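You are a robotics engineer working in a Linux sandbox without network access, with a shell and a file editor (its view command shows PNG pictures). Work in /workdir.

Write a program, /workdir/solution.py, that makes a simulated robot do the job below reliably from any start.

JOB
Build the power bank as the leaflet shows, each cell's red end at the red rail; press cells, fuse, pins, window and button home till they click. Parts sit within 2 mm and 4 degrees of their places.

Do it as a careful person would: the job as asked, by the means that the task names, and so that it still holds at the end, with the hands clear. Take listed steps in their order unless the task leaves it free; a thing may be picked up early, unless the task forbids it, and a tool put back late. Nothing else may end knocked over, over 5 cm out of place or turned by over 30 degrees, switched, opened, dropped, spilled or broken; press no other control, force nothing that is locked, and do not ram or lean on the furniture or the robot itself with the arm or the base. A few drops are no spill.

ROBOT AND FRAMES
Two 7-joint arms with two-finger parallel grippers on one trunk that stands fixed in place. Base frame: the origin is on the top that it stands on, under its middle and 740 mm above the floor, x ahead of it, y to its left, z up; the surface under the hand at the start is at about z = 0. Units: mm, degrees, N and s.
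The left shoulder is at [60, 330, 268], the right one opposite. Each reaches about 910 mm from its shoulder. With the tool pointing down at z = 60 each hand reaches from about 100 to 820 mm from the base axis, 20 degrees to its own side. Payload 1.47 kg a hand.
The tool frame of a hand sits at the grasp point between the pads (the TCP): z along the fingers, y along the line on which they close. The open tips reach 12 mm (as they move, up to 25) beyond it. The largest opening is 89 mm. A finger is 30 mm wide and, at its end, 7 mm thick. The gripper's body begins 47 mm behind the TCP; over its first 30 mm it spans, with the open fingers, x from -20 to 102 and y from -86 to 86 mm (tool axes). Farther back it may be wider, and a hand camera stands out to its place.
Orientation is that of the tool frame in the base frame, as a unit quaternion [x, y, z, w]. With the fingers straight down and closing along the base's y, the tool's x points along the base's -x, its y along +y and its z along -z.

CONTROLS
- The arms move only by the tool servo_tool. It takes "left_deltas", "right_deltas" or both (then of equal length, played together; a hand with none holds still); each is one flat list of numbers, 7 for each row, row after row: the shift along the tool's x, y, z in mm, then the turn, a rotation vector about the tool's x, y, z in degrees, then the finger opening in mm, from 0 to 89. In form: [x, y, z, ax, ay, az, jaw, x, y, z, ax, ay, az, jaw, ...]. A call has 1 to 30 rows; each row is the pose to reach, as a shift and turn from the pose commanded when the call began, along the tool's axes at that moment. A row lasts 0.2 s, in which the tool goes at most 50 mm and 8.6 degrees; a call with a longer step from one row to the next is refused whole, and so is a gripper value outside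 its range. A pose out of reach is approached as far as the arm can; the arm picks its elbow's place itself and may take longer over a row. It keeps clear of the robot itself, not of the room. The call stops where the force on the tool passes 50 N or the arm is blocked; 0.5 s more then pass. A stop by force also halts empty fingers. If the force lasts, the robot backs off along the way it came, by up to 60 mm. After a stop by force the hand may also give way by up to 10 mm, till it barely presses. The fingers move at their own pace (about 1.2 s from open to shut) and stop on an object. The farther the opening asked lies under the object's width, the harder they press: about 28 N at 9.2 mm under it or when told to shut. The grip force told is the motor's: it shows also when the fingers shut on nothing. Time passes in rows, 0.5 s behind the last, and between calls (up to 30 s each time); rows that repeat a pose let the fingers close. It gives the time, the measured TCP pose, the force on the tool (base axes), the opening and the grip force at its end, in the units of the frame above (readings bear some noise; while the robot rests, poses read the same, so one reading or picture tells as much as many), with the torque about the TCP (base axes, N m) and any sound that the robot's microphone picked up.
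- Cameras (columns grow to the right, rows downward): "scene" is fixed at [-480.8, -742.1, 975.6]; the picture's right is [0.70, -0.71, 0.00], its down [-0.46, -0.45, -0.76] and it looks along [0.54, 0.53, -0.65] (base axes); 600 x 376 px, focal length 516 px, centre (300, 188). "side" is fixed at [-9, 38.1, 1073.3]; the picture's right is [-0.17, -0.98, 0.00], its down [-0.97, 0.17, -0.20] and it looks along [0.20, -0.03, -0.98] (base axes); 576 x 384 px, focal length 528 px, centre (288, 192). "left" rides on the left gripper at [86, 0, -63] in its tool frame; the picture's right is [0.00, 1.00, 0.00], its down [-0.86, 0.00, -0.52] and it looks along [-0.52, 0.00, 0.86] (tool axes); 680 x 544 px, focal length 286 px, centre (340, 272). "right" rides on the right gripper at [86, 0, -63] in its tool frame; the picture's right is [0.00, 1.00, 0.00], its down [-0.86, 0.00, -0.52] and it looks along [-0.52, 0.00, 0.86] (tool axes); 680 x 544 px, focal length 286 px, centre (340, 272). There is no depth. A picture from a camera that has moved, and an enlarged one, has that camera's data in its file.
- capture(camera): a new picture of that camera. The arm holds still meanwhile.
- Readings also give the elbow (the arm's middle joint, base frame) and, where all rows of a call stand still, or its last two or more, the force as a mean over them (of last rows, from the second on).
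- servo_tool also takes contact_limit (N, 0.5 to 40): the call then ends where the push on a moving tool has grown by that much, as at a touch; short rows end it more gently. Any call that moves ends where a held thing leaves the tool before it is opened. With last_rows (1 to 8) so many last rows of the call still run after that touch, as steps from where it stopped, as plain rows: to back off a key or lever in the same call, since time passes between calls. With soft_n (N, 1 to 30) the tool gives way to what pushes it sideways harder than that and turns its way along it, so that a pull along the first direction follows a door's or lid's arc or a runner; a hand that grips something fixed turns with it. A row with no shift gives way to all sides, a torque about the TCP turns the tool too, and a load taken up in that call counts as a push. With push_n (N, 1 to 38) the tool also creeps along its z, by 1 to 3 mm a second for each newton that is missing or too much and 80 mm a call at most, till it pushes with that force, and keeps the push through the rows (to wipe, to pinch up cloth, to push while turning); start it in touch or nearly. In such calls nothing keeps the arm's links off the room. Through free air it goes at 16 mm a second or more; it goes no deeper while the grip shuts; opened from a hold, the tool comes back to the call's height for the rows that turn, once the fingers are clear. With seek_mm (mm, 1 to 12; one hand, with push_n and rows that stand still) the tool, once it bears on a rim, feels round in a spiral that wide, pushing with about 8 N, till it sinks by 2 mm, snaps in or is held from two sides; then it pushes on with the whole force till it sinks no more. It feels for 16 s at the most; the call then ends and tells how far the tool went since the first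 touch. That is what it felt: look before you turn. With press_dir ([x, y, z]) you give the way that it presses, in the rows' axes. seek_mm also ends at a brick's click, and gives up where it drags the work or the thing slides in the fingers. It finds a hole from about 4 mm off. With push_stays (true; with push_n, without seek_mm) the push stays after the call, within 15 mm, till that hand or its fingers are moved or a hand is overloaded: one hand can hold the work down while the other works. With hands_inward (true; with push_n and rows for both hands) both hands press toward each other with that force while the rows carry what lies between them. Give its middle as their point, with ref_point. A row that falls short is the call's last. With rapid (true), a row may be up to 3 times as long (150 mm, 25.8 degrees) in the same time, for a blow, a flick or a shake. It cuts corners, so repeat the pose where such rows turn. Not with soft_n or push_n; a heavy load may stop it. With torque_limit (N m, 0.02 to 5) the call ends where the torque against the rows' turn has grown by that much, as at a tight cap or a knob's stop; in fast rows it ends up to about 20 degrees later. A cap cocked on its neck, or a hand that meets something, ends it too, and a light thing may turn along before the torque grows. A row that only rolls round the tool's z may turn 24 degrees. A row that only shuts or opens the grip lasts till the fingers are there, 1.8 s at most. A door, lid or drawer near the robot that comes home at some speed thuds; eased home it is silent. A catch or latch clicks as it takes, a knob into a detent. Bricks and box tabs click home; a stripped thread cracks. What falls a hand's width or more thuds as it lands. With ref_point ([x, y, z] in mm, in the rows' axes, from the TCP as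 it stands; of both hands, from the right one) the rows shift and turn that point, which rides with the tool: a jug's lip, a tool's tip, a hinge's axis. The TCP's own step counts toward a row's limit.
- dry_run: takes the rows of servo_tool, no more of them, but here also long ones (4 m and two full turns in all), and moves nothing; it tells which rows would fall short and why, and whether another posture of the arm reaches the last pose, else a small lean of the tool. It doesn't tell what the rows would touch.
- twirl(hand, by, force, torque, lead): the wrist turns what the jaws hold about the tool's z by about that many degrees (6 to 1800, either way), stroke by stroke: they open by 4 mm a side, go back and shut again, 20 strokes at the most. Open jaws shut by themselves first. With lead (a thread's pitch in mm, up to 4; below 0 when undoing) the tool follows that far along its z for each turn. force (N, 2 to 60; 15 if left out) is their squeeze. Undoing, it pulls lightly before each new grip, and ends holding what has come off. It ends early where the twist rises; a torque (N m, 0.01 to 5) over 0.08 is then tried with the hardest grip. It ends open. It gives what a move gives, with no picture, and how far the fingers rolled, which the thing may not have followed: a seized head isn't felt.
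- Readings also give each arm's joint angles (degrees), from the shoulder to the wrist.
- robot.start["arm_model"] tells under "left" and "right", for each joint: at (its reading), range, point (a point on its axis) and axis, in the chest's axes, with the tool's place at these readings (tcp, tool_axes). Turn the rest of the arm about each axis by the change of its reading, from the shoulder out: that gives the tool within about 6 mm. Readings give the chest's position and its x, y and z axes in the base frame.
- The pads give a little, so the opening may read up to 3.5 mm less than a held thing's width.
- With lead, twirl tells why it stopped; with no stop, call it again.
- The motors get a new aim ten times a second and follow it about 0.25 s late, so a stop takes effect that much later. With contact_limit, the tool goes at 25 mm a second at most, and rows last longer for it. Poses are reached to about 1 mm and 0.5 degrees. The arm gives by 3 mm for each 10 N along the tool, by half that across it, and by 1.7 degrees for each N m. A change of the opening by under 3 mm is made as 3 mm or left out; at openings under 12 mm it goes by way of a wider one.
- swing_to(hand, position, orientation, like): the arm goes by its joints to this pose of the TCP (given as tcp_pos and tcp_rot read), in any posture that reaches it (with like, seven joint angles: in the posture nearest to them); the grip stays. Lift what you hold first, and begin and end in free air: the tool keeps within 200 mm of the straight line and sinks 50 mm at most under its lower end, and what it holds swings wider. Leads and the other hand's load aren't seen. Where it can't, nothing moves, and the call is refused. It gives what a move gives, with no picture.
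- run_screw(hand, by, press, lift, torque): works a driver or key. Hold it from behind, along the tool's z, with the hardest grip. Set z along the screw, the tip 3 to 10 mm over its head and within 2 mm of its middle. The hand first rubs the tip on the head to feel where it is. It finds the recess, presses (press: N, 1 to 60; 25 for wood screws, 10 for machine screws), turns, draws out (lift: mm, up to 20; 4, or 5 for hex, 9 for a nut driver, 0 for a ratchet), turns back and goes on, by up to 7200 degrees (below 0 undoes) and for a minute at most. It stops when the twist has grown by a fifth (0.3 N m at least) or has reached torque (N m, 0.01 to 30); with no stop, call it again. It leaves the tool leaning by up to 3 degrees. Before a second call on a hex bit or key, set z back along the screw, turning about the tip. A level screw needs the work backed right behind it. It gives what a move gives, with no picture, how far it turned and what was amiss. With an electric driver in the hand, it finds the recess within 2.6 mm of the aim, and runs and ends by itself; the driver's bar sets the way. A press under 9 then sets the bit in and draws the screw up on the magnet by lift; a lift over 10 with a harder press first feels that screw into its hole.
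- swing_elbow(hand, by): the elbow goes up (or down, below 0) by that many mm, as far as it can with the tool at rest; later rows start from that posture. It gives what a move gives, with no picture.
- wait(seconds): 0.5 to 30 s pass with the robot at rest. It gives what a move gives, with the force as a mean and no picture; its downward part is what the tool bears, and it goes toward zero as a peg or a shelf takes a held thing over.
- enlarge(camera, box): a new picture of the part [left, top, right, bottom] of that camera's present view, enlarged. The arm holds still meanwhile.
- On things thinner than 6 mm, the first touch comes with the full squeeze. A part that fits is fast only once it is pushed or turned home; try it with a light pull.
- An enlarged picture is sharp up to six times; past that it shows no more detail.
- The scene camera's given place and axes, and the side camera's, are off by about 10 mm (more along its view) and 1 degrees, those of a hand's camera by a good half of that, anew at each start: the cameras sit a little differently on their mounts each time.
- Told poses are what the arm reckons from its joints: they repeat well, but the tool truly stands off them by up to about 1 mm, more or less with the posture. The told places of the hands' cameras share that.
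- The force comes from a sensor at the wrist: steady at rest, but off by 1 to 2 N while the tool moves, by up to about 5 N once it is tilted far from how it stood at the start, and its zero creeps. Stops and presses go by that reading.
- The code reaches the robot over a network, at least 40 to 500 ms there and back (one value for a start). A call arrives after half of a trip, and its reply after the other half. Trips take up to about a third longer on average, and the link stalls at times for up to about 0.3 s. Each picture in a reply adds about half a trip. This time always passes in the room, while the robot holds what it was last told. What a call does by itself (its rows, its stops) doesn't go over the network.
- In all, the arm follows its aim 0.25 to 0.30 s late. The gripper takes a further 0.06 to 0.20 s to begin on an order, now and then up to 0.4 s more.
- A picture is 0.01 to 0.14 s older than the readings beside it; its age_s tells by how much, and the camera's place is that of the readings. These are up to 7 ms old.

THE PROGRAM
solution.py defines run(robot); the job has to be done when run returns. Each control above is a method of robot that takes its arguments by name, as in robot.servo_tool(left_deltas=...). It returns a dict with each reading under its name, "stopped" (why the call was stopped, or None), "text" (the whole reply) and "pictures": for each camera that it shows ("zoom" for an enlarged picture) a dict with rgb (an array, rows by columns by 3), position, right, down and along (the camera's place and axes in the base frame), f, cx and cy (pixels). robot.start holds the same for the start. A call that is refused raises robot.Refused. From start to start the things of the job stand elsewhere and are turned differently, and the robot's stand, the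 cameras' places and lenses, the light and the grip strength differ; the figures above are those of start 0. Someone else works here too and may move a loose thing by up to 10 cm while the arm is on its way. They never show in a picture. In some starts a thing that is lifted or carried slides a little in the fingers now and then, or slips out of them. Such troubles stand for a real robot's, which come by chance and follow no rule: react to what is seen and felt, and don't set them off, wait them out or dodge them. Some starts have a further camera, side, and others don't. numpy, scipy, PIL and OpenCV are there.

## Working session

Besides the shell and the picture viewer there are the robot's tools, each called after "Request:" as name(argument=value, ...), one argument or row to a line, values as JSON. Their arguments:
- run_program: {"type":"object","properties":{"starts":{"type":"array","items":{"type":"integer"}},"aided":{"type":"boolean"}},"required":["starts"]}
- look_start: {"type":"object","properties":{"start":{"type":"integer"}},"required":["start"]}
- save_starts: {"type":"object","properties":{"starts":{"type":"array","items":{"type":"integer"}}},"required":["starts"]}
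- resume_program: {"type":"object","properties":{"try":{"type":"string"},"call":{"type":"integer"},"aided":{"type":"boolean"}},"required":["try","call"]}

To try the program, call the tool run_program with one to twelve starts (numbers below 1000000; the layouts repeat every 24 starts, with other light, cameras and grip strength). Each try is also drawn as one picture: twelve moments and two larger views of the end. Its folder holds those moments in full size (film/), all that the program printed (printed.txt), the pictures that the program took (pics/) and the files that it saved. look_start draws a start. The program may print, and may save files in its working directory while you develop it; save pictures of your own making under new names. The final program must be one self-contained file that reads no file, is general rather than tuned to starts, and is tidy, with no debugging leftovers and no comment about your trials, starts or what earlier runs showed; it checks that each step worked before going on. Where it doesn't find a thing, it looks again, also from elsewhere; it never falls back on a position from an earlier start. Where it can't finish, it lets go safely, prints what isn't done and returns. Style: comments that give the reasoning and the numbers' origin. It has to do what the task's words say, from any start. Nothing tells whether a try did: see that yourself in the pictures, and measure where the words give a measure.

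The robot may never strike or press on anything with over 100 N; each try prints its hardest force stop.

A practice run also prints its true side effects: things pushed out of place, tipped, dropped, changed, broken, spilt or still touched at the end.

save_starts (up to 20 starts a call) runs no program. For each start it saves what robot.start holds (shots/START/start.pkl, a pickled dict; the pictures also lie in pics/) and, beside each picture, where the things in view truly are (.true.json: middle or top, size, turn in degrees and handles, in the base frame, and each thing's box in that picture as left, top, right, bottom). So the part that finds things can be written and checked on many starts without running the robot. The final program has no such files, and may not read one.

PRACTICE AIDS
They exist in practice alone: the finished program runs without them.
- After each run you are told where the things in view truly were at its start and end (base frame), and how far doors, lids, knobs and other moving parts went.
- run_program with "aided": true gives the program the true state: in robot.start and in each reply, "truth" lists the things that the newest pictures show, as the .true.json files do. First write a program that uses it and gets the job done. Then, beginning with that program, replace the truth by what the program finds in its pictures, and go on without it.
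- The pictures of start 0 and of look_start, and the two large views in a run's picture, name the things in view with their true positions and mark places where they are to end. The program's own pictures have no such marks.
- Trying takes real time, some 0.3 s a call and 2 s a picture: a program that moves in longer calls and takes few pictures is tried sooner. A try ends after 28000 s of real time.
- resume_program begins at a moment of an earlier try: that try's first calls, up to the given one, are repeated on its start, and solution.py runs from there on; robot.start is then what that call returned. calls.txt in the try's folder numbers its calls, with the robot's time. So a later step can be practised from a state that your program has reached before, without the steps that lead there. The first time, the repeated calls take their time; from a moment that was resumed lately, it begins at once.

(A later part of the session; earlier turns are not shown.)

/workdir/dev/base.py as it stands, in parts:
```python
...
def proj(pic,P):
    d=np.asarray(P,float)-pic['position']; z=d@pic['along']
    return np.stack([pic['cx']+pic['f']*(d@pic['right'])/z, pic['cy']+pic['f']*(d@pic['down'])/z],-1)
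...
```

Request:
run_program(
  starts=[0],
)

```text
start 0: the program ran to its end; ended at 16 s after 17 calls; force stops 0; side effects: none; picture: runs/004_start0/film.png
truly, at the start (base frame, mm): power bank case middle [176.0, -70.0, 13.0], turned 54.0 degrees; socket board middle [267.0, 369.0, 8.0], turned -138.0 degrees; torch module middle [204.0, 199.0, 12.0], turned 125.0 degrees; cell pad middle [224.0, -310.0, 14.0], turned -90.0 degrees; cell pad middle [179.0, -310.0, 14.0], turned -90.0 degrees; power bank lid middle [306.0, -310.0, 18.0], turned -90.0 degrees; flat fuse middle [271.0, 44.0, 3.0], turned 157.0 degrees; round cell middle [222.0, 279.0, 13.0], turned -128.0 degrees; round cell middle [313.0, 239.0, 14.0], turned 90.0 degrees; round cell middle [313.0, 203.0, 14.0], turned -90.0 degrees; round cell middle [313.0, 167.0, 14.0], turned -90.0 degrees; round cell middle [387.0, 154.0, 9.0], turned -1.0 degrees; round cell middle [313.0, 95.0, 14.0], turned -90.0 degrees; corner pin middle [372.0, 375.0, 7.0], turned 74.0 degrees; corner pin middle [140.0, 374.0, 7.0], turned -119.0 degrees; corner pin middle [136.0, 198.0, 7.0], turned 167.0 degrees
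truly, at the end (base frame, mm): power bank case middle [176.0, -70.0, 13.0], turned 54.0 degrees; socket board middle [267.0, 369.0, 8.0], turned -138.0 degrees; torch module middle [204.0, 199.0, 12.0], turned 125.0 degrees; cell pad middle [224.0, -310.0, 14.0], turned -90.0 degrees; cell pad middle [179.0, -310.0, 14.0], turned -90.0 degrees; power bank lid middle [306.0, -310.0, 18.0], turned -90.0 degrees; flat fuse middle [271.0, 44.0, 3.0], turned 157.0 degrees; round cell middle [222.0, 279.0, 13.0], turned -128.0 degrees; round cell middle [313.0, 239.0, 14.0], turned 90.0 degrees; round cell middle [313.0, 203.0, 14.0], turned -90.0 degrees; round cell middle [313.0, 167.0, 14.0], turned -90.0 degrees; round cell middle [387.0, 154.0, 9.0], turned -1.0 degrees; round cell middle [313.0, 95.0, 14.0], turned -90.0 degrees; corner pin middle [372.0, 375.0, 7.0], turned 74.0 degrees; corner pin middle [140.0, 374.0, 7.0], turned -119.0 degrees; corner pin middle [136.0, 198.0, 7.0], turned 167.0 degrees
1.4 right [379.2, -69.2, 300.3] [84.8, -23.8, -35.4, 125.4, -22.8, 69.4, -121.6] F [-0.1, -0.2, -0.1] gap 88.7 0.1 []
2.4 right [370.3, -70.6, 339.8] [85.0, -28.2, -30.8, 123.9, -27.7, 73.6, -117.6] F [-0.1, -0.1, 0.0] gap 88.7 0.1 []
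4.5 right [330.7, -200.3, 331.1] [78.4, -46.0, -34.2, 129.8, -24.1, 90.9, -127.5] F [-0.3, 0.0, -0.2] gap 88.7 0.1 []
7.5 right [329.9, -199.8, 329.0] [53.1, -37.5, -19.3, 131.0, -11.5, 85.3, -51.3] F [-0.2, -0.1, -0.1] gap 88.7 0.1 []
9.7 right [329.6, -199.5, 330.6] [54.6, -71.0, -51.8, 153.8, 8.1, 59.4, -73.3] F [-0.2, -0.1, 0.0] gap 88.7 0.0 []
14.9 right [330.2, -107.3, 348.4] [108.2, -115.8, -53.5, 150.1, -59.2, 71.5, -175.3] F [-0.4, 0.1, 0.0] gap 88.7 0.0 []
15.8 right [330.2, -107.7, 349.4] [108.3, -115.5, -53.3, 150.0, -59.0, 71.4, -175.3] F [-0.1, 0.4, 0.0] gap 88.7 0.0 []
```

```bash
cd /workdir; cat > dev/mont.py <<'E'
import sys,cv2,numpy as np
# mont.py out cols scale files...  (suffix :r rotates 180)
out,cols,sc=sys.argv[1],int(sys.argv[2]),float(sys.argv[3])
ims=[]
for f in sys.argv[4:]:
    r=f.endswith(':r'); im=cv2.imread(f[:-2] if r else f)
    if r: im=im[::-1,::-1]
    im=cv2.resize(im,None,fx=sc,fy=sc,interpolation=cv2.INTER_AREA if sc<1 else cv2.INTER_CUBIC); ims.append(im)
h=max(i.shape[0] for i in ims); w=max(i.shape[1] for i in ims)
rows=-(-len(ims)//cols); W=np.zeros((rows*h,cols*w,3),np.uint8)
for k,i in enumerate(ims): W[k//cols*h:k//cols*h+i.shape[0],k%cols*w:k%cols*w+i.shape[1]]=i
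cv2.imwrite(out,W)
E
cd runs/004_start0; python3 ../../dev/mont.py /tmp/a.png 2 1 leaf0.png:r leaf1.png:r leaf2.png:r leaf3.png:r;  python3 ../../dev/mont.py /tmp/b.png 2 1 room0.png room1.png:r room2.png:r scene.png
```

```text
(no output)
```

View /tmp/a.png

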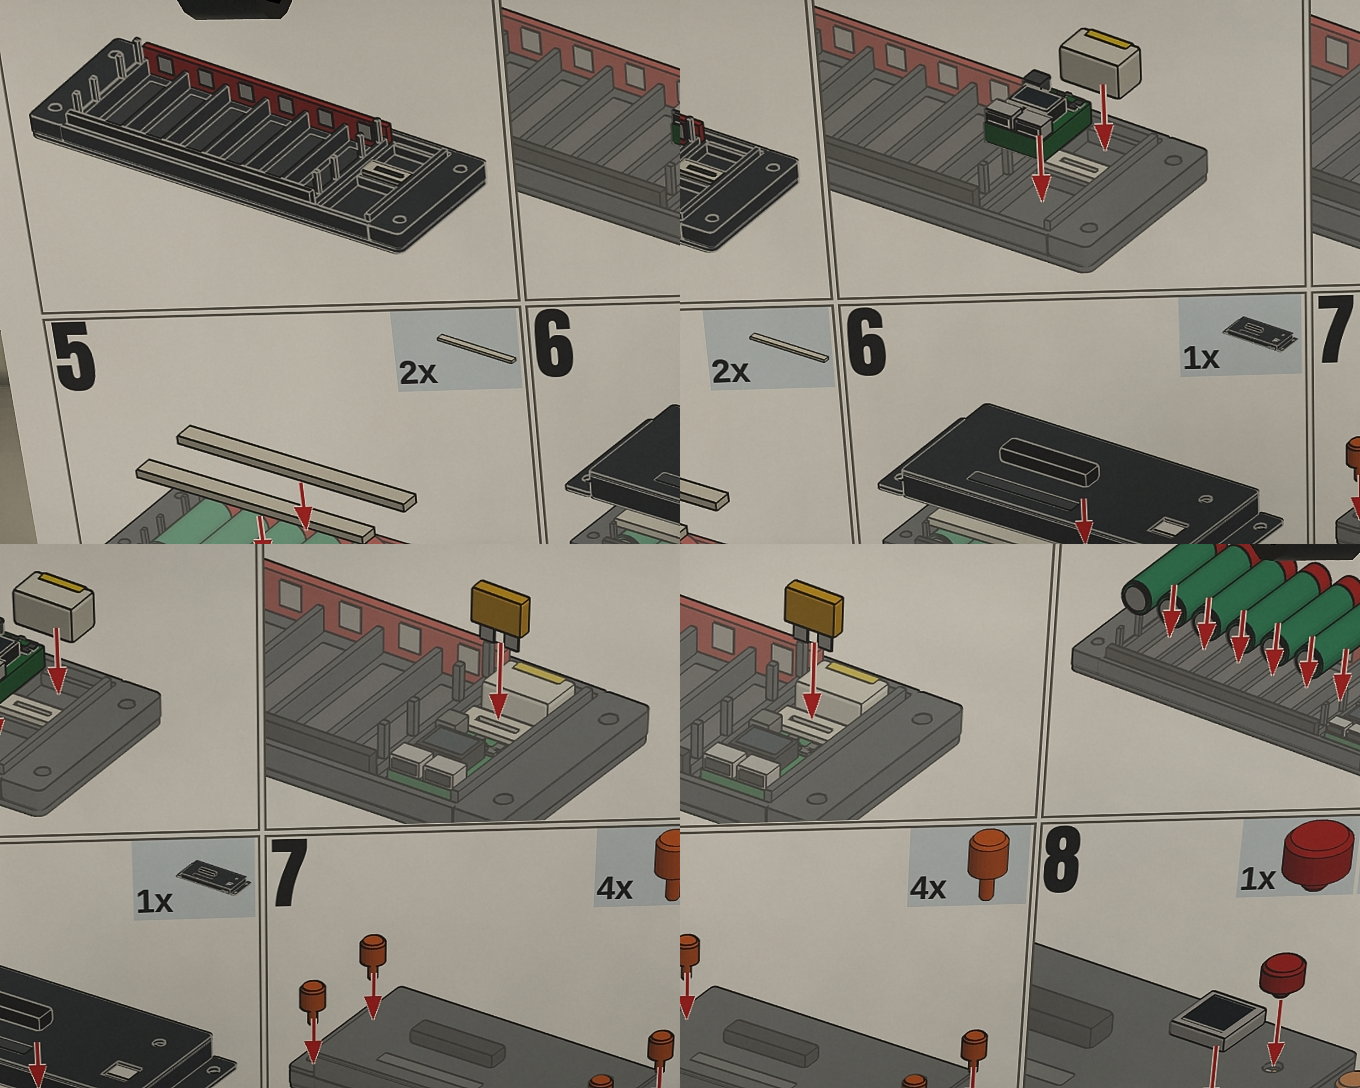

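View /tmp/b.png

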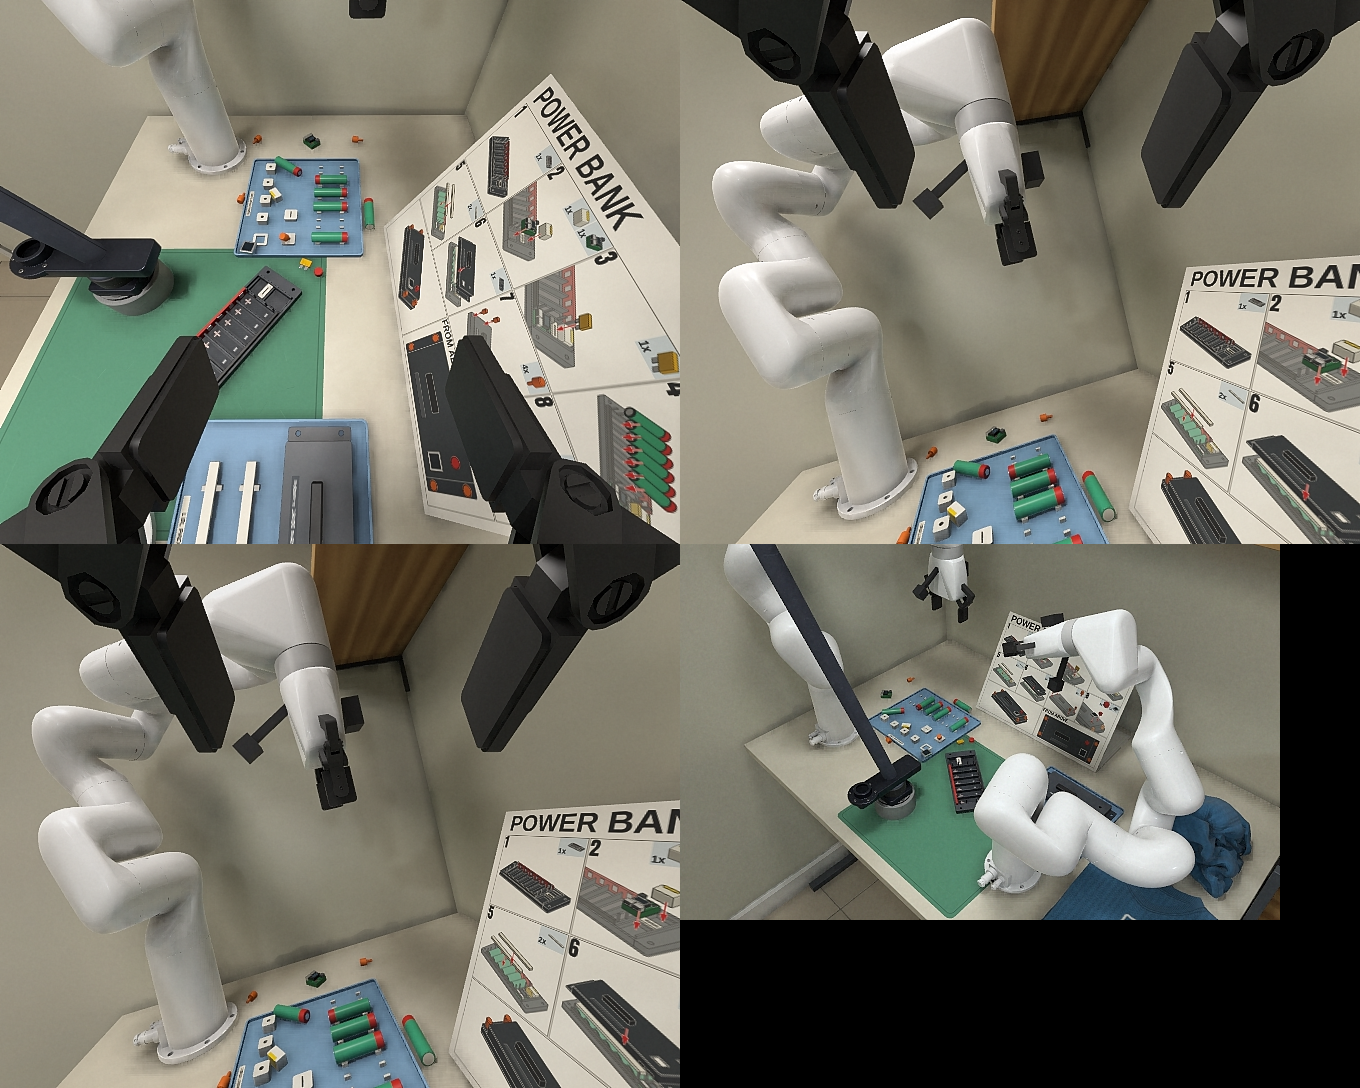

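```bash
cd /workdir; cat > dev/geo.py <<'E'
import numpy as np,pickle
def load(f): return pickle.load(open(f,'rb'))
def ray(p,uv):
    d=p['along']+(uv[0]-p['cx'])/p['f']*p['right']+(uv[1]-p['cy'])/p['f']*p['down']; return d/np.linalg.norm(d)
def onz(p,uv,z,ax=2):
    d=ray(p,uv); return p['position']+d*(z-p['position'][ax])/d[ax]
def tri(obs):
    A=np.zeros((3,3));b=np.zeros(3)
    for p,uv in obs:
        d=ray(p,uv);M=np.eye(3)-np.outer(d,d);A+=M;b+=M@p['position']
    return np.linalg.solve(A,b)
E
python3 - <<'E'
import sys; sys.path.insert(0,'dev')
from geo import *
np.set_printoptions(precision=1,suppress=True)
r0=load('runs/004_start0/room0.pkl');r1=load('runs/004_start0/room1.pkl');r2=load('runs/004_start0/room2.pkl')
f=lambda u,v:(679-u,543-v)
print('corner',onz(r0,(467,114),0),onz(r1,f(457,370),0),'table near corner',onz(r0,(150,116),0))
c=onz(r1,f(457,370),0)
print('shelf back corner at y wall',onz(r1,f(403,115),c[1],1),' front',onz(r1,f(315,125),c[1],1), onz(r2,f(405,116),c[1],1))
print('leaflet foot',onz(r0,(385,221),0),onz(r0,(425,500),0))
print('leaflet top',tri([(r0,(552,74)),(r1,f(505,267))]))
print('pole base',onz(r0,(135,316),0),onz(r0,(174,283),0))
import glob
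for s in (0,1,5,9):
    st=load(f'shots/{s}/start.pkl'); print(st['left_tcp_pos'],st['right_tcp_pos'],st['left_joint angles'],st['right_joint angles'],st['chest position'])
E
```

```text
corner [654.  487.5   0. ] [638.2 472.8   0. ] table near corner [-139.9  475.5    0. ]
shelf back corner at y wall [652.1 472.8 653.4]  front [427.9 472.8 662.7] [657.3 472.8 650.7]
leaflet foot [419.6 144.    0. ] [ 434.1 -285.     0. ]
leaflet top [570.2 137.4 264.6]
pole base [  3.4 -49.6   0. ] [49.2  9.6 -0. ]
[356.1, 161.1, 333.6] [420.6, -194.4, 238.2] [26.5, -26.9, 2.3, 125.1, 1.3, 81.7, -151.6] [81.1, -29.1, -52.5, 131.2, -24.3, 69.2, -138.5] [0.2, -0.1, 268.0]
[424.7, 184.1, 265.5] [459.7, -186.4, 269.0] [38.5, -16.7, -14.9, 127.3, -4.6, 69.0, -154.2] [100.0, -32.4, -66.2, 119.1, -30.2, 77.1, -135.0] [-0.0, 0.0, 267.9]
[409.0, 216.1, 289.9] [372.0, -121.5, 298.8] [24.0, -21.7, -5.0, 128.1, -1.9, 73.5, -160.2] [57.9, -21.6, -20.4, 125.2, -7.5, 75.3, -139.1] [0.1, -0.0, 268.0]
[369.9, 130.0, 335.3] [432.8, -165.0, 291.6] [39.9, -21.5, -5.7, 120.5, -2.1, 81.0, -145.0] [85.9, -24.7, -52.2, 120.1, -19.9, 76.4, -138.6] [-0.1, 0.1, 268.1]
```

View /workdir/runs/003_start0/film/03_7s.png

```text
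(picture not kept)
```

```bash
cd /workdir; cat > dev/ov.py <<'E'
import sys; sys.path.insert(0,'dev')
from geo import *
from base import proj
import cv2
from scipy.spatial.transform import Rotation as Rot
def fk(m,q,chest=np.array([0,0,268.])):
    R=np.eye(3);t=np.zeros(3);P=[];A=[]
    for i in range(7):
        a=np.array(m['axis'][i]);a/=np.linalg.norm(a);p=np.array(m['point'][i])
        P.append(R@p+t+chest);A.append(R@a)
        Ri=Rot.from_rotvec(a*np.radians(q[i]-m['at'][i])).as_matrix()
        t=t+R@(p-Ri@p);R=R@Ri
    return np.array(P),np.array(A),R@np.array(m['tcp'])+t+chest,R@np.array(m['tool_axes']).T
def caps(m,q,side):
    P,A,p,R=fk(m,q)
    s=side # +1 left
    up=(P[2]-P[1])/293; 
    fo=A[4]*np.sign(A[4]@(P[4]-P[3]))
    a2=-s*A[1]; a4=s*A[3]; a6=s*A[5]
    f0=P[4]-fo*342.5
    z=R[:,2]
    return [(P[0]*[1,1,0],P[0],50),(P[1],P[1]+a2*90,48),(P[1]+a2*90,P[1]+up*190,48),(P[1]+up*190,P[3],46),(P[3],P[3]+a4*80,44),
      (P[3]+a4*80,f0+fo*90+a4*40,44),(f0+fo*90+a4*40,f0+fo*170,42),(f0+fo*170,P[4]-a6*65,36),(P[4]-a6*65,P[4]+a6*10,42),(P[4],P[6]-z*97,42),(P[6]-z*97,P[6],42),(P[6],p-z*80,42)]
def draw(pic,C,col):
    im=pic['rgb']
    for a,b,r in C:
        for t in np.linspace(0,1,4):
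            c=a+(b-a)*t;d=(c-pic['position']);zz=d@pic['along']
            if zz<50: continue
            uv=proj(pic,c);cv2.circle(im,tuple(int(x) for x in uv),int(r*pic['f']/zz),col,1)
if __name__=='__main__':
    ims=[]
    st=load('shots/0/start.pkl');M=st['arm_model']
    r1=load('runs/004_start0/room1.pkl');r1['rgb']=r1['rgb'].copy();draw(r1,caps(M['left'],st['left_joint angles'],1),(255,0,0));cv2.imwrite('/tmp/o0.png',r1['rgb'][::-1,::-1,::-1])
    sc=load('runs/004_start0/scene.pkl');sc['rgb']=sc['rgb'].copy();draw(sc,caps(M['right'],[108.3, -115.5, -53.3, 150.0, -59.0, 71.4, -175.3],-1),(255,0,0));cv2.imwrite('/tmp/o1.png',sc['rgb'][...,::-1])
    for k,(s,c) in enumerate([(4,'side'),(1,'side'),(0,'scene'),(4,'scene')]):
        st=load(f'shots/{s}/start.pkl');M=st['arm_model'];p=st['pictures'][c];p['rgb']=p['rgb'].copy()
        draw(p,caps(M['left'],st['left_joint angles'],1),(255,0,0));draw(p,caps(M['right'],st['right_joint angles'],-1),(0,0,255));cv2.imwrite(f'/tmp/o{k+2}.png',p['rgb'][...,::-1])
E
python3 dev/ov.py; python3 dev/mont.py /tmp/a.png 3 1 /tmp/o[0-5].png
```

```text
(no output)
```

View /tmp/a.png

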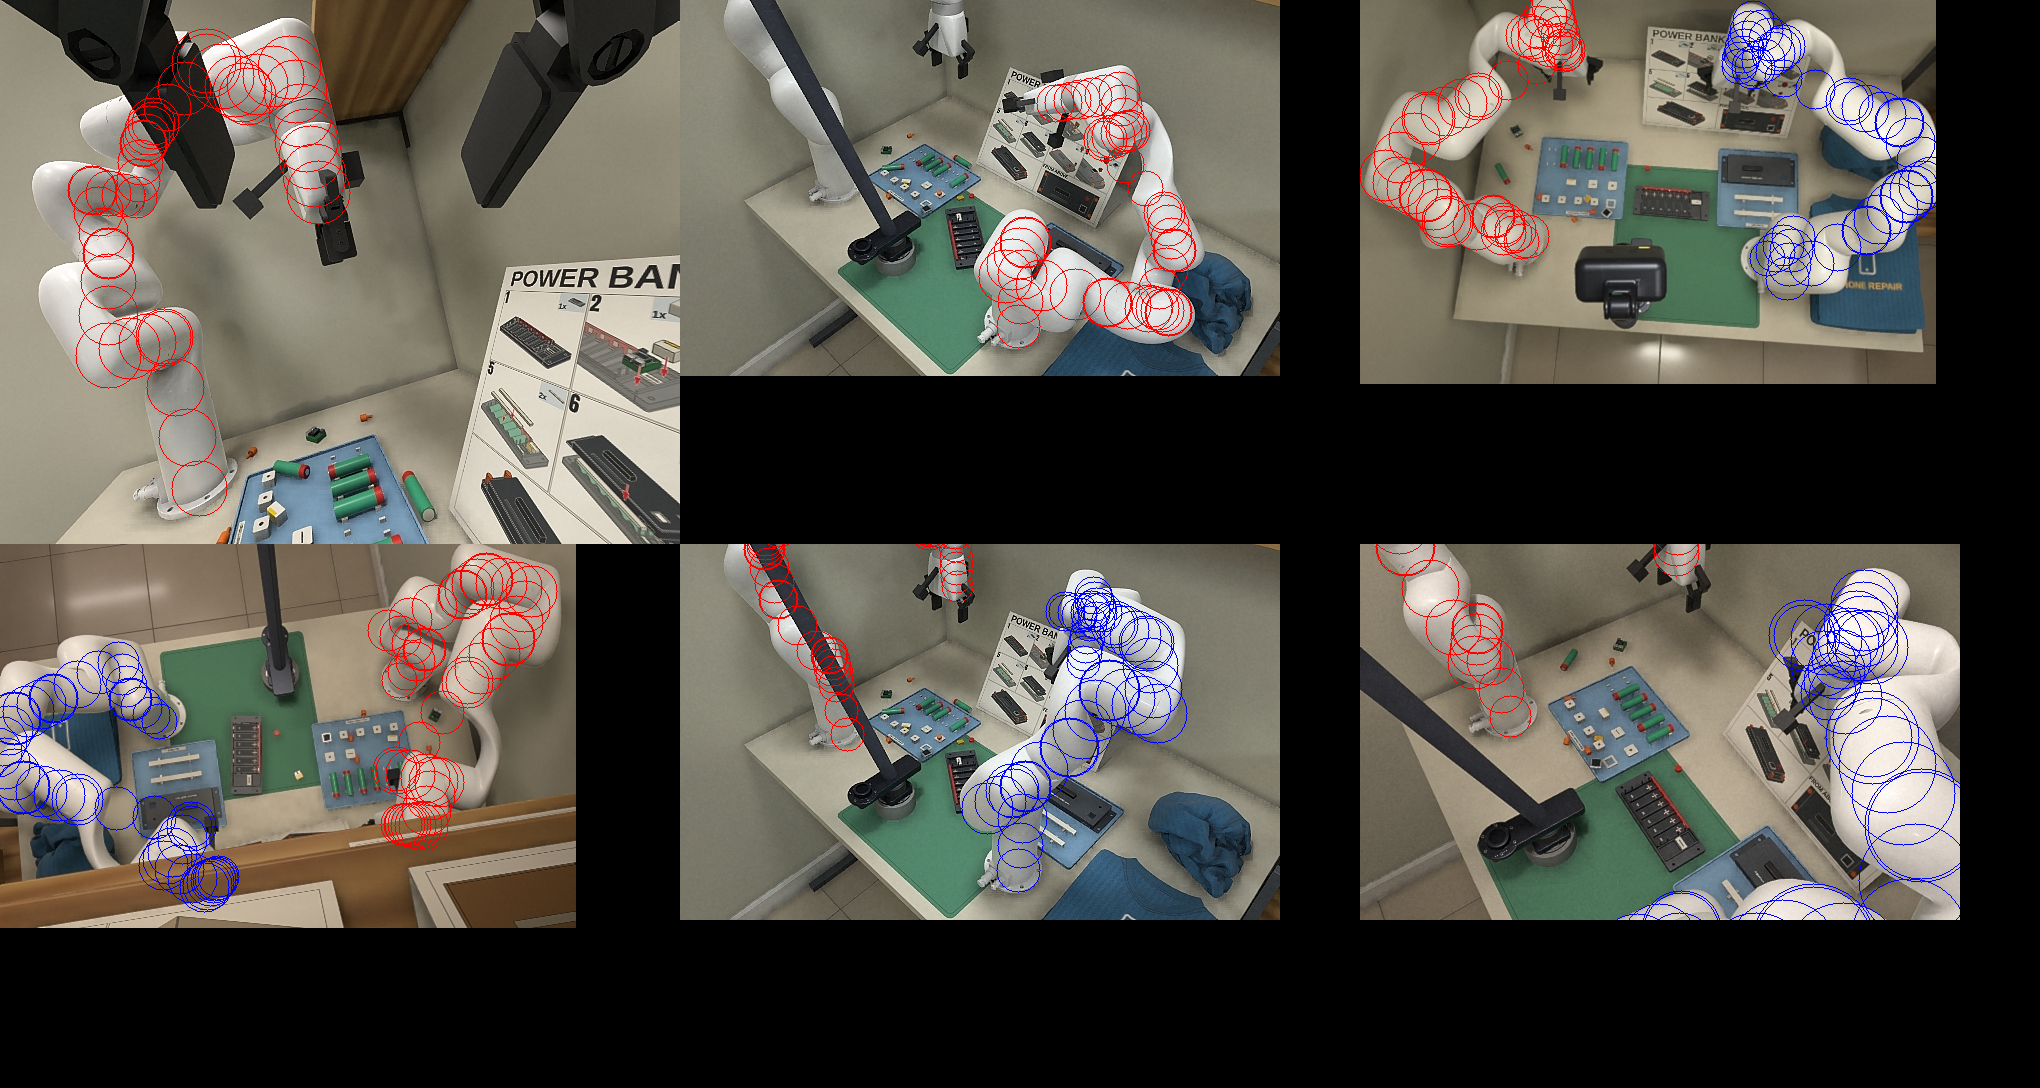

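```bash
cd /workdir; python3 - <<'E'
import re
s=open('dev/ov.py').read()
i=s.index("    return [(P[0]*"); j=s.index("def draw")
s=s[:i]+'''    return [(P[0]*[1,1,0],P[0],52),(P[1],P[1]+a2*100,50),(P[1]+a2*100,P[1]+a2*90+up*100,50),(P[1]+a2*90+up*100,P[1]+up*150,48),(P[1]+up*150,P[2],46),(P[2],P[3],46),(P[3],P[3]+a4*90,44),
      (P[3]+a4*90,f0+a4*80,44),(f0+a4*80,f0+fo*60,44),(f0+fo*60,f0+fo*190,44),(f0+fo*190,P[4]+a6*85-fo*70,30),(P[4]+a6*85-fo*70,P[4]+a6*75,32),(P[4]+a6*70,P[4]-a6*10,42),(P[4],P[6]-z*110,42),(P[6]-z*120,P[6],42),(P[6],p-z*80,42)]
'''+s[j:]
open('dev/ov.py','w').write(s)
E
python3 dev/ov.py; python3 dev/mont.py /tmp/a.png 2 1 /tmp/o[0-3].png; python3 - <<'E'
import sys; sys.path.insert(0,'dev')
from ov import *
st=load('shots/0/start.pkl');M=st['arm_model']
for q in (st['left_joint angles'],[22.8,-33,5.2,139.7,3.1,73.6,-153.8],[25.5,-27.3,-0.9,147.3,12.1,88.6,-158.7]):
    C=caps(M['left'],q,1); print([round(max(a[1],b[1])+r) for a,b,r in C])
for s in range(24):
    st=load(f'shots/{s}/start.pkl');M=st['arm_model'];C=caps(M['left'],st['left_joint angles'],1); print(max([round(max(a[1],b[1])+r) for a,b,r in C]),end=' ')
E
```

```text
[382, 380, 320, 408, 435, 435, 489, 489, 474, 376, 336, 338, 302, 241, 205, 204]
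[382, 380, 318, 410, 438, 438, 494, 494, 472, 375, 348, 350, 316, 254, 220, 220]
[382, 380, 318, 408, 434, 434, 494, 494, 469, 375, 362, 364, 335, 270, 242, 242]
489 489 488 492 480 487 496 494 488 490 424 462 457 483 495 493 479 440 495 438 478 479 494 478 
```

View /tmp/a.png

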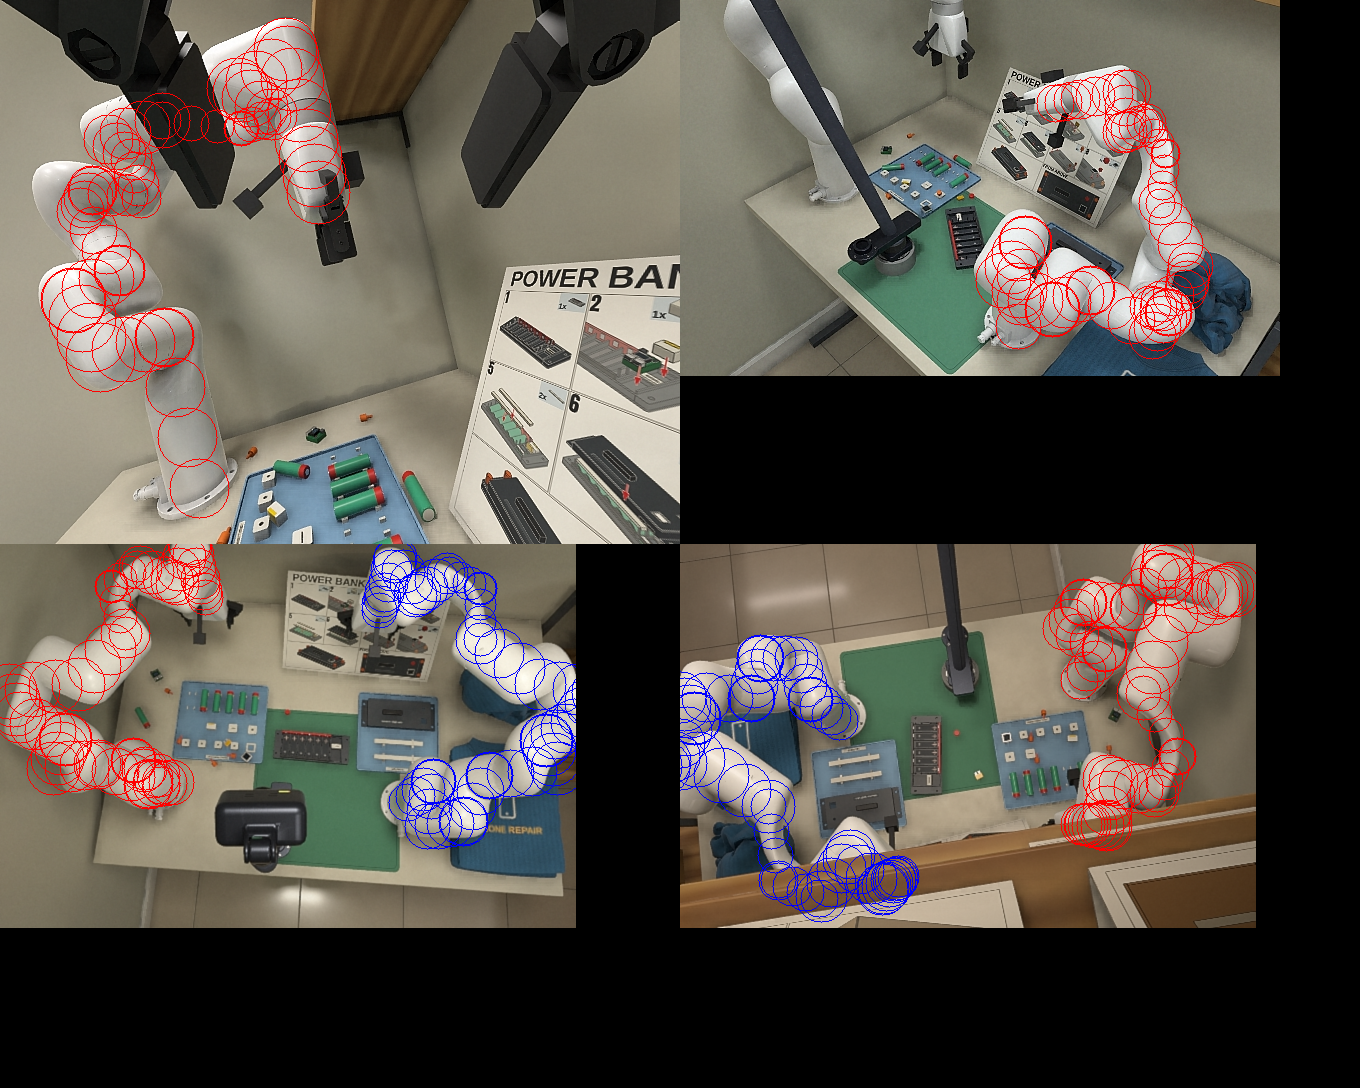

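```bash
cd /workdir; cat > dev/kin.py <<'E'
import numpy as np
import cv2
from scipy.spatial.transform import Rotation

EX, EY, EZ = np.eye(3)


def unit(v):
    v = np.asarray(v, float)
    return v / np.maximum(np.linalg.norm(v, axis=-1, keepdims=True), 1e-12)


def turn(axis, degrees):
    return Rotation.from_rotvec(unit(axis) * np.radians(degrees)).as_matrix()


def pose(R=None, p=(0, 0, 0)):
    T = np.eye(4)
    if R is not None:
        T[:3, :3] = R
    T[:3, 3] = p
    return T


def shift(x=0.0, y=0.0, z=0.0):
    return pose(None, (x, y, z))


def spin(axis, degrees):
    return pose(turn(axis, degrees))


def inv(T):
    return pose(T[:3, :3].T, -T[:3, :3].T @ T[:3, 3])


def apply(T, points):
    return np.asarray(points, float) @ T[:3, :3].T + T[:3, 3]


def down(yaw=0.0, tilt=0.0):
    """Tool axes with the fingers down. At yaw 0 the camera is on the robot's side; a tilt above 0 lowers it."""
    return turn(EZ, yaw) @ np.diag([-1.0, 1.0, -1.0]) @ turn(EY, tilt)


def angle_between(Ra, Rb):
    return np.degrees(np.arccos(np.clip((np.trace(Ra[:3, :3].T @ Rb[:3, :3]) - 1) / 2, -1, 1)))


class Chain:
    """One arm's kinematics from robot.start['arm_model'], for many postures at once."""

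    def __init__(self, start, name):
        model = start['arm_model'][name]
        chest = np.array(start['chest position'], float)
        self.side = 1.0 if name == 'left' else -1.0
        self.at = np.array(model['at'], float)
        self.low, self.high = np.array(model['range'], float).T
        self.points = np.array(model['point'], float) + chest
        self.axes = unit(model['axis'])
        self.tcp = np.array(model['tcp'], float) + chest
        self.tool = Rotation.from_matrix(np.array(model['tool_axes'], float).T).as_matrix()
        self.skew = np.array([np.cross(np.eye(3), a) for a in self.axes])

    def forward(self, Q):
        Q = np.atleast_2d(Q)
        angle = np.radians(Q - self.at)
        R = np.tile(np.eye(3), (len(Q), 1, 1))
        t = np.zeros((len(Q), 3))
        P, A = np.empty((2, len(Q), 7, 3))
        for i in range(7):
            P[:, i], A[:, i] = R @ self.points[i] + t, R @ self.axes[i]
            K, a = self.skew[i], angle[:, i, None, None]
            R = R @ (np.eye(3) + np.sin(a) * K + (1 - np.cos(a)) * (K @ K))
            t = P[:, i] - R @ self.points[i]
        return P, A, R @ self.tcp + t, R @ self.tool

    def pose_of(self, q):
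        _, _, p, R = self.forward(q)
        return pose(R[0], p[0])

    def solve(self, T, seeds, rounds=40, margin=4.0):
        """Damped least squares from each seed; returns the postures and which of them reach T (one pose or one each)."""
        Q = np.array(np.atleast_2d(seeds), float)
        T = np.broadcast_to(T, (len(Q), 4, 4))
        for _ in range(rounds):
            P, A, p, R = self.forward(Q)
            twist = Rotation.from_matrix(T[:, :3, :3] @ R.transpose(0, 2, 1)).as_rotvec()
            error = np.hstack([T[:, :3, 3] - p, 200 * twist])       # 200 mm weigh as much as a radian
            size = np.linalg.norm(error, axis=1)
            if size.max() < 0.3:
                break
            J = np.concatenate([np.cross(A, p[:, None] - P), 200 * A], axis=2).transpose(0, 2, 1)
            for _ in range(2):                                      # a joint at its limit is left out
                step = (J.transpose(0, 2, 1) @ np.linalg.solve(J @ J.transpose(0, 2, 1) + 60 * np.eye(6), error[..., None]))[..., 0]
                held = ((Q <= self.low + margin) & (step < 0)) | ((Q >= self.high - margin) & (step > 0))
                if not held.any():
                    break
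                J = J * ~held[:, None, :]
            step = np.degrees(step)
            step *= np.minimum(1, 25 / np.maximum(np.abs(step).max(axis=1, keepdims=True), 1e-9))
            Q = np.clip(Q + step, self.low + margin, self.high - margin)
        return Q, size < 1.0

    def spheres(self, Q, gap=89.0):
        """Centres (postures, spheres, 3) and radii of spheres that cover the arm, and the link that each is on."""
        P, A, p, R = self.forward(Q)
        shoulder, elbow, wrist, flange = P[:, 1], P[:, 3], P[:, 4], P[:, 6]
        up = unit(P[:, 2] - shoulder)
        fore = A[:, 4] * np.sign(np.sum(A[:, 4] * (wrist - elbow), axis=1, keepdims=True))
        knee = wrist - 342.5 * fore
        s2, s4, s6 = -self.side * A[:, 1], self.side * A[:, 3], self.side * A[:, 5]
        x, y, z = R[:, :, 0], R[:, :, 1], R[:, :, 2]
        wide = 22 + gap / 2
        links = [(0, shoulder * (1, 1, 0.1), shoulder, 52, 6),
                 (1, shoulder + 50 * s2, shoulder + 100 * s2, 50, 2),
                 (1, shoulder + 100 * s2 + 45 * up, shoulder + 90 * s2 + 100 * up, 52, 2),
                 (2, shoulder + 45 * s2 + 130 * up, shoulder + 160 * up, 48, 2),
                 (2, shoulder + 210 * up, P[:, 2], 47, 3),
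                 (3, elbow, elbow + 90 * s4, 45, 3),
                 (3, (elbow + knee) / 2 + 90 * s4 + 25 * fore, knee + 85 * s4 + 85 * fore, 45, 3),
                 (4, knee + 40 * s4 + 105 * fore, knee + 115 * fore, 46, 2),
                 (4, knee + 150 * fore, knee + 190 * fore, 44, 2),
                 (5, wrist + 45 * s6 - 115 * fore, wrist + 85 * s6 - 60 * fore, 32, 2),
                 (5, wrist + 75 * s6, wrist - 10 * s6, 43, 3),
                 (6, (wrist + flange) / 2 - 50 * z, flange - 125 * z, 44, 2),
                 (6, flange - 85 * z, flange, 43, 3),
                 (7, p - 115 * z, p - 90 * z, 42, 2),
                 (7, p - 100 * z - 35 * x, p - 100 * z + 55 * x, 24, 2),
                 (7, p - 63 * z + 86 * x, p - 63 * z + 86 * x, 24, 1),
                 (7, p - 55 * z - wide * y, p - 55 * z + wide * y, 24, 3),
                 (8, p - 20 * z - (wide - 10) * y, p - 20 * z + (wide - 10) * y, 22, 2),
                 (8, p + 8 * z - (wide - 18) * y, p + 8 * z + (wide - 18) * y, 17, 2)]
        centres, radii, link = [], [], []
        for k, a, b, r, n in links:
            for t in np.linspace(0, 1, n):
                centres.append(a + (b - a) * t)
                radii.append(r)
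                link.append(k)
        return np.stack(centres, axis=1), np.array(radii, float), np.array(link)
E
cat > /tmp/t.py <<'E'
import sys,time; sys.path.insert(0,'dev')
from kin import *; from geo import load
np.set_printoptions(precision=0,suppress=True,linewidth=200)
st=load('shots/0/start.pkl'); L=Chain(st,'left'); Rr=Chain(st,'right')
rng=np.random.default_rng(0)
def selfc(C,r,k):
    D=np.linalg.norm(C[:,:,None]-C[:,None],axis=3)-r[:,None]-r[None]
    m=((k[:,None]-k[None])>=3)&~((k[None]==5))|((k[:,None]>=7)&(k[None]==5))
    return np.where(m,D,999).min(axis=(1,2))
def best(ch,T,gap=30):
    seeds=rng.uniform(ch.low,ch.high,(200,7)); seeds[:,3]=rng.uniform(60,170,200)
    Q,ok=ch.solve(T,seeds); Q=Q[ok]
    if not len(Q): return None
    C,r,k=ch.spheres(Q,gap)
    wall=(492-C[:,:,1]-r).min(1); tab=np.where((k>0)&(k<7),C[:,:,2]-r-30,999).min(1); s=selfc(C,r,k)
    sc=np.minimum(np.minimum(wall,tab),s); i=np.argmax(sc); return Q[i],round(wall[i]),round(s[i]),len(Q),int((sc>10).sum())
print(selfc(*L.spheres(np.array([st['left_joint angles'],[25.5,-27.3,-0.9,147.3,12.1,88.6,-158.7]]))))
t=time.time()
for p in [(140,374),(162,324),(171,393),(130,257),(194,423),(200,300),(234,407),(385,387),(313,200),(200,-70),(127,169)]:
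    az=np.degrees(np.arctan2(p[1]-330,p[0]-60))
    for tilt in (0,15,30,45):
        for yaw in (180,):
            print(p,'L tilt',tilt,best(L,pose(down(az+yaw,-tilt),(*p,26))))
print(time.time()-t)
E
python3 /tmp/t.py
```

```text
[67. 67.]
(140, 374) L tilt 0 (array([ 102.,   21., -150.,  177., -154.,  -24.,  135.]), -1, -20, 45, 0)
(140, 374) L tilt 15 (array([  37.,    8.,  -72.,  163., -167.,  -30.,  162.]), -17, 8, 42, 0)
(140, 374) L tilt 30 (array([ 90.,  85., -89., 171.,  66., 103., -53.]), 8, 19, 104, 0)
(140, 374) L tilt 45 (array([-105.,  -86.,   99.,  159.,   60.,  108.,  -59.]), -20, -16, 106, 0)
(162, 324) L tilt 0 (array([ 119.,   24., -139.,  177., -143.,  -27.,  120.]), 56, -9, 37, 0)
(162, 324) L tilt 15 (array([  80.,   92.,  -89.,  173., -104.,  -90.,   84.]), 49, 18, 41, 13)
(162, 324) L tilt 30 (array([ 130.,   37., -111.,  174.,   39.,   64.,  -30.]), 48, 31, 109, 41)
(162, 324) L tilt 45 (array([  31.,   40.,  -32.,  139., -161.,  -55.,  155.]), 97, 29, 102, 44)
(171, 393) L tilt 0 (array([ -55.,   -9.,   21.,  168., -171.,  -21.,  166.]), -4, 17, 50, 0)
(171, 393) L tilt 15 (array([ 99., 114., -86., 176.,  82., 123., -54.]), 20, -16, 115, 0)
(171, 393) L tilt 30 (array([ 81., 114., -86., 162.,  73., 128., -65.]), -13, 56, 123, 0)
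(171, 393) L tilt 45 (array([-110., -112.,   97.,  149.,   64.,  129.,  -70.]), -41, 17, 118, 0)
(130, 257) L tilt 0 (array([ 110.,  -24.,  -41.,  177.,  143.,  -26., -121.]), 2, -10, 39, 0)
(130, 257) L tilt 15 (array([ 123.,   92.,  -89.,  173., -104.,  -90.,   83.]), 57, 17, 39, 13)
(130, 257) L tilt 30 (array([ -80.,  -37.,  117.,  152., -145.,  -48.,  134.]), 110, 30, 127, 52)
(130, 257) L tilt 45 (array([ -7.,  -0.,  53., 164.,   0.,  61.,  -0.]), 93, 28, 122, 78)
(194, 423) L tilt 0 (array([ -92.,   -4.,   54.,  161., -171.,  -22.,  168.]), -36, 3, 41, 0)
(194, 423) L tilt 15 (array([ 82., 102., -90., 169.,  79., 111., -56.]), -15, 19, 114, 0)
(194, 423) L tilt 30 (array([-109.,  -29.,   83.,  162.,   33.,   60.,  -27.]), -53, 6, 121, 0)
(194, 423) L tilt 45 (array([-141.,  -26.,  111.,  151.,   23.,   70.,  -22.]), -86, 50, 112, 0)
(200, 300) L tilt 0 (array([  93.,   64., -101.,  177., -102.,  -65.,   84.]), 73, 32, 41, 24)
(200, 300) L tilt 15 (array([  86.,   87.,  -89.,  164., -105.,  -87.,   90.]), 86, 59, 104, 15)
(200, 300) L tilt 30 (array([  33.,   26.,  -24.,  141., -168.,  -46.,  166.]), 105, 67, 112, 43)
(200, 300) L tilt 45 (array([ 86.,  19., -70., 155.,  18.,  66., -16.]), 110, 67, 111, 67)
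(234, 407) L tilt 0 (array([  46.,    6.,  -75.,  156., -165.,  -23.,  161.]), -17, 67, 38, 0)
(234, 407) L tilt 15 (array([ 86., 114., -90., 163.,  83., 122., -59.]), 12, 45, 115, 16)
(234, 407) L tilt 30 (array([-107.,  -88.,   92.,  152.,   66.,  104.,  -57.]), -15, 9, 115, 0)
(234, 407) L tilt 45 (array([-119.,  -73.,  100.,  141.,   51.,   99.,  -51.]), -38, 63, 118, 0)
(385, 387) L tilt 0 (array([ 84., 114., -94., 150.,  99., 113., -53.]), 45, 67, 104, 17)
(385, 387) L tilt 15 (array([-110.,  -42.,  102.,  141.,   49.,   60.,  -37.]), 42, 66, 100, 42)
(385, 387) L tilt 30 (array([ 64.,  82., -86., 124.,  63., 102., -50.]), 37, 67, 113, 34)
(385, 387) L tilt 45 (array([ 55.,  94., -87., 109.,  60., 120., -53.]), 28, 67, 102, 29)
(313, 200) L tilt 0 (array([  11.,   16.,   20.,  136.,  169.,  -29., -167.]), 81, 67, 109, 58)
(313, 200) L tilt 15 (array([115.,  18., -84., 152.,  27.,  45., -21.]), 69, 67, 113, 81)
(313, 200) L tilt 30 (array([107., 114., -97., 131.,  76., 129., -62.]), 83, 67, 113, 68)
(313, 200) L tilt 45 (array([ 99.,  91., -85., 119.,  58., 116., -55.]), 96, 67, 116, 75)
(200, -70) L tilt 0 (array([  20.,   79.,   84.,  111.,   98.,  -81., -120.]), 110, 67, 119, 106)
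(200, -70) L tilt 15 (array([  31.,   80.,   78.,   90.,  112.,  -88., -133.]), 110, 67, 110, 107)
(200, -70) L tilt 30 (array([ -53., -112.,   73.,  100.,   86.,  132.,  -50.]), 110, 67, 112, 111)
(200, -70) L tilt 45 (array([ 24.,  80.,  76.,  84., -52., 114.,  38.]), 110, 67, 94, 92)
(127, 169) L tilt 0 (array([144.,  90., -92., 171., -92., -90.,  85.]), 31, 63, 37, 13)
(127, 169) L tilt 15 (array([  43.,   15.,   28.,  146.,  170.,  -36., -167.]), 110, 67, 102, 44)
(127, 169) L tilt 30 (array([  26.,   38.,   50.,  136.,  151.,  -54., -145.]), 110, 67, 114, 85)
(127, 169) L tilt 45 (array([ 21.,  14.,  44., 149., -10.,  66.,   9.]), 110, 67, 105, 87)
2.2526774406433105
```

```bash
cd /workdir; cat > /tmp/t.py <<'E'
import sys; sys.path.insert(0,'dev')
from geo import *; from base import proj; import cv2
xs=np.arange(700,-160,-2.);ys=np.arange(560,-560,-2.)
G=np.stack([*np.meshgrid(xs,ys,indexing='ij'),np.zeros((len(xs),len(ys)))],-1)
def ortho(p):
    uv=proj(p,G).astype(np.float32); return cv2.remap(p['rgb'],uv[...,0],uv[...,1],cv2.INTER_LINEAR).astype(float)
A=[];B=[]
for s in range(24):
    st=load(f'shots/{s}/start.pkl'); A.append(ortho(st['pictures']['left']));B.append(ortho(st['pictures']['right']))
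def avg(A):
    A=np.array(A);w=(A.sum(-1,keepdims=True)>200);return (A*w).sum(0)/np.maximum(w.sum(0),1)
ims=[avg(A),avg(B)]
for im in ims:
    for x in range(0,700,100): cv2.line(im,(0,(700-x)//2),(20,(700-x)//2),(255,0,0))
    for y in range(-500,600,100): cv2.line(im,((560-y)//2,0),((560-y)//2,20),(255,0,0))
cv2.imwrite('/tmp/a.png',np.hstack(ims)[...,::-1])
E
python3 /tmp/t.py
```

```text
[ WARN:0@1.418] global loadsave.cpp:1063 imwrite_ Unsupported depth image for selected encoder is fallbacked to CV_8U.
```

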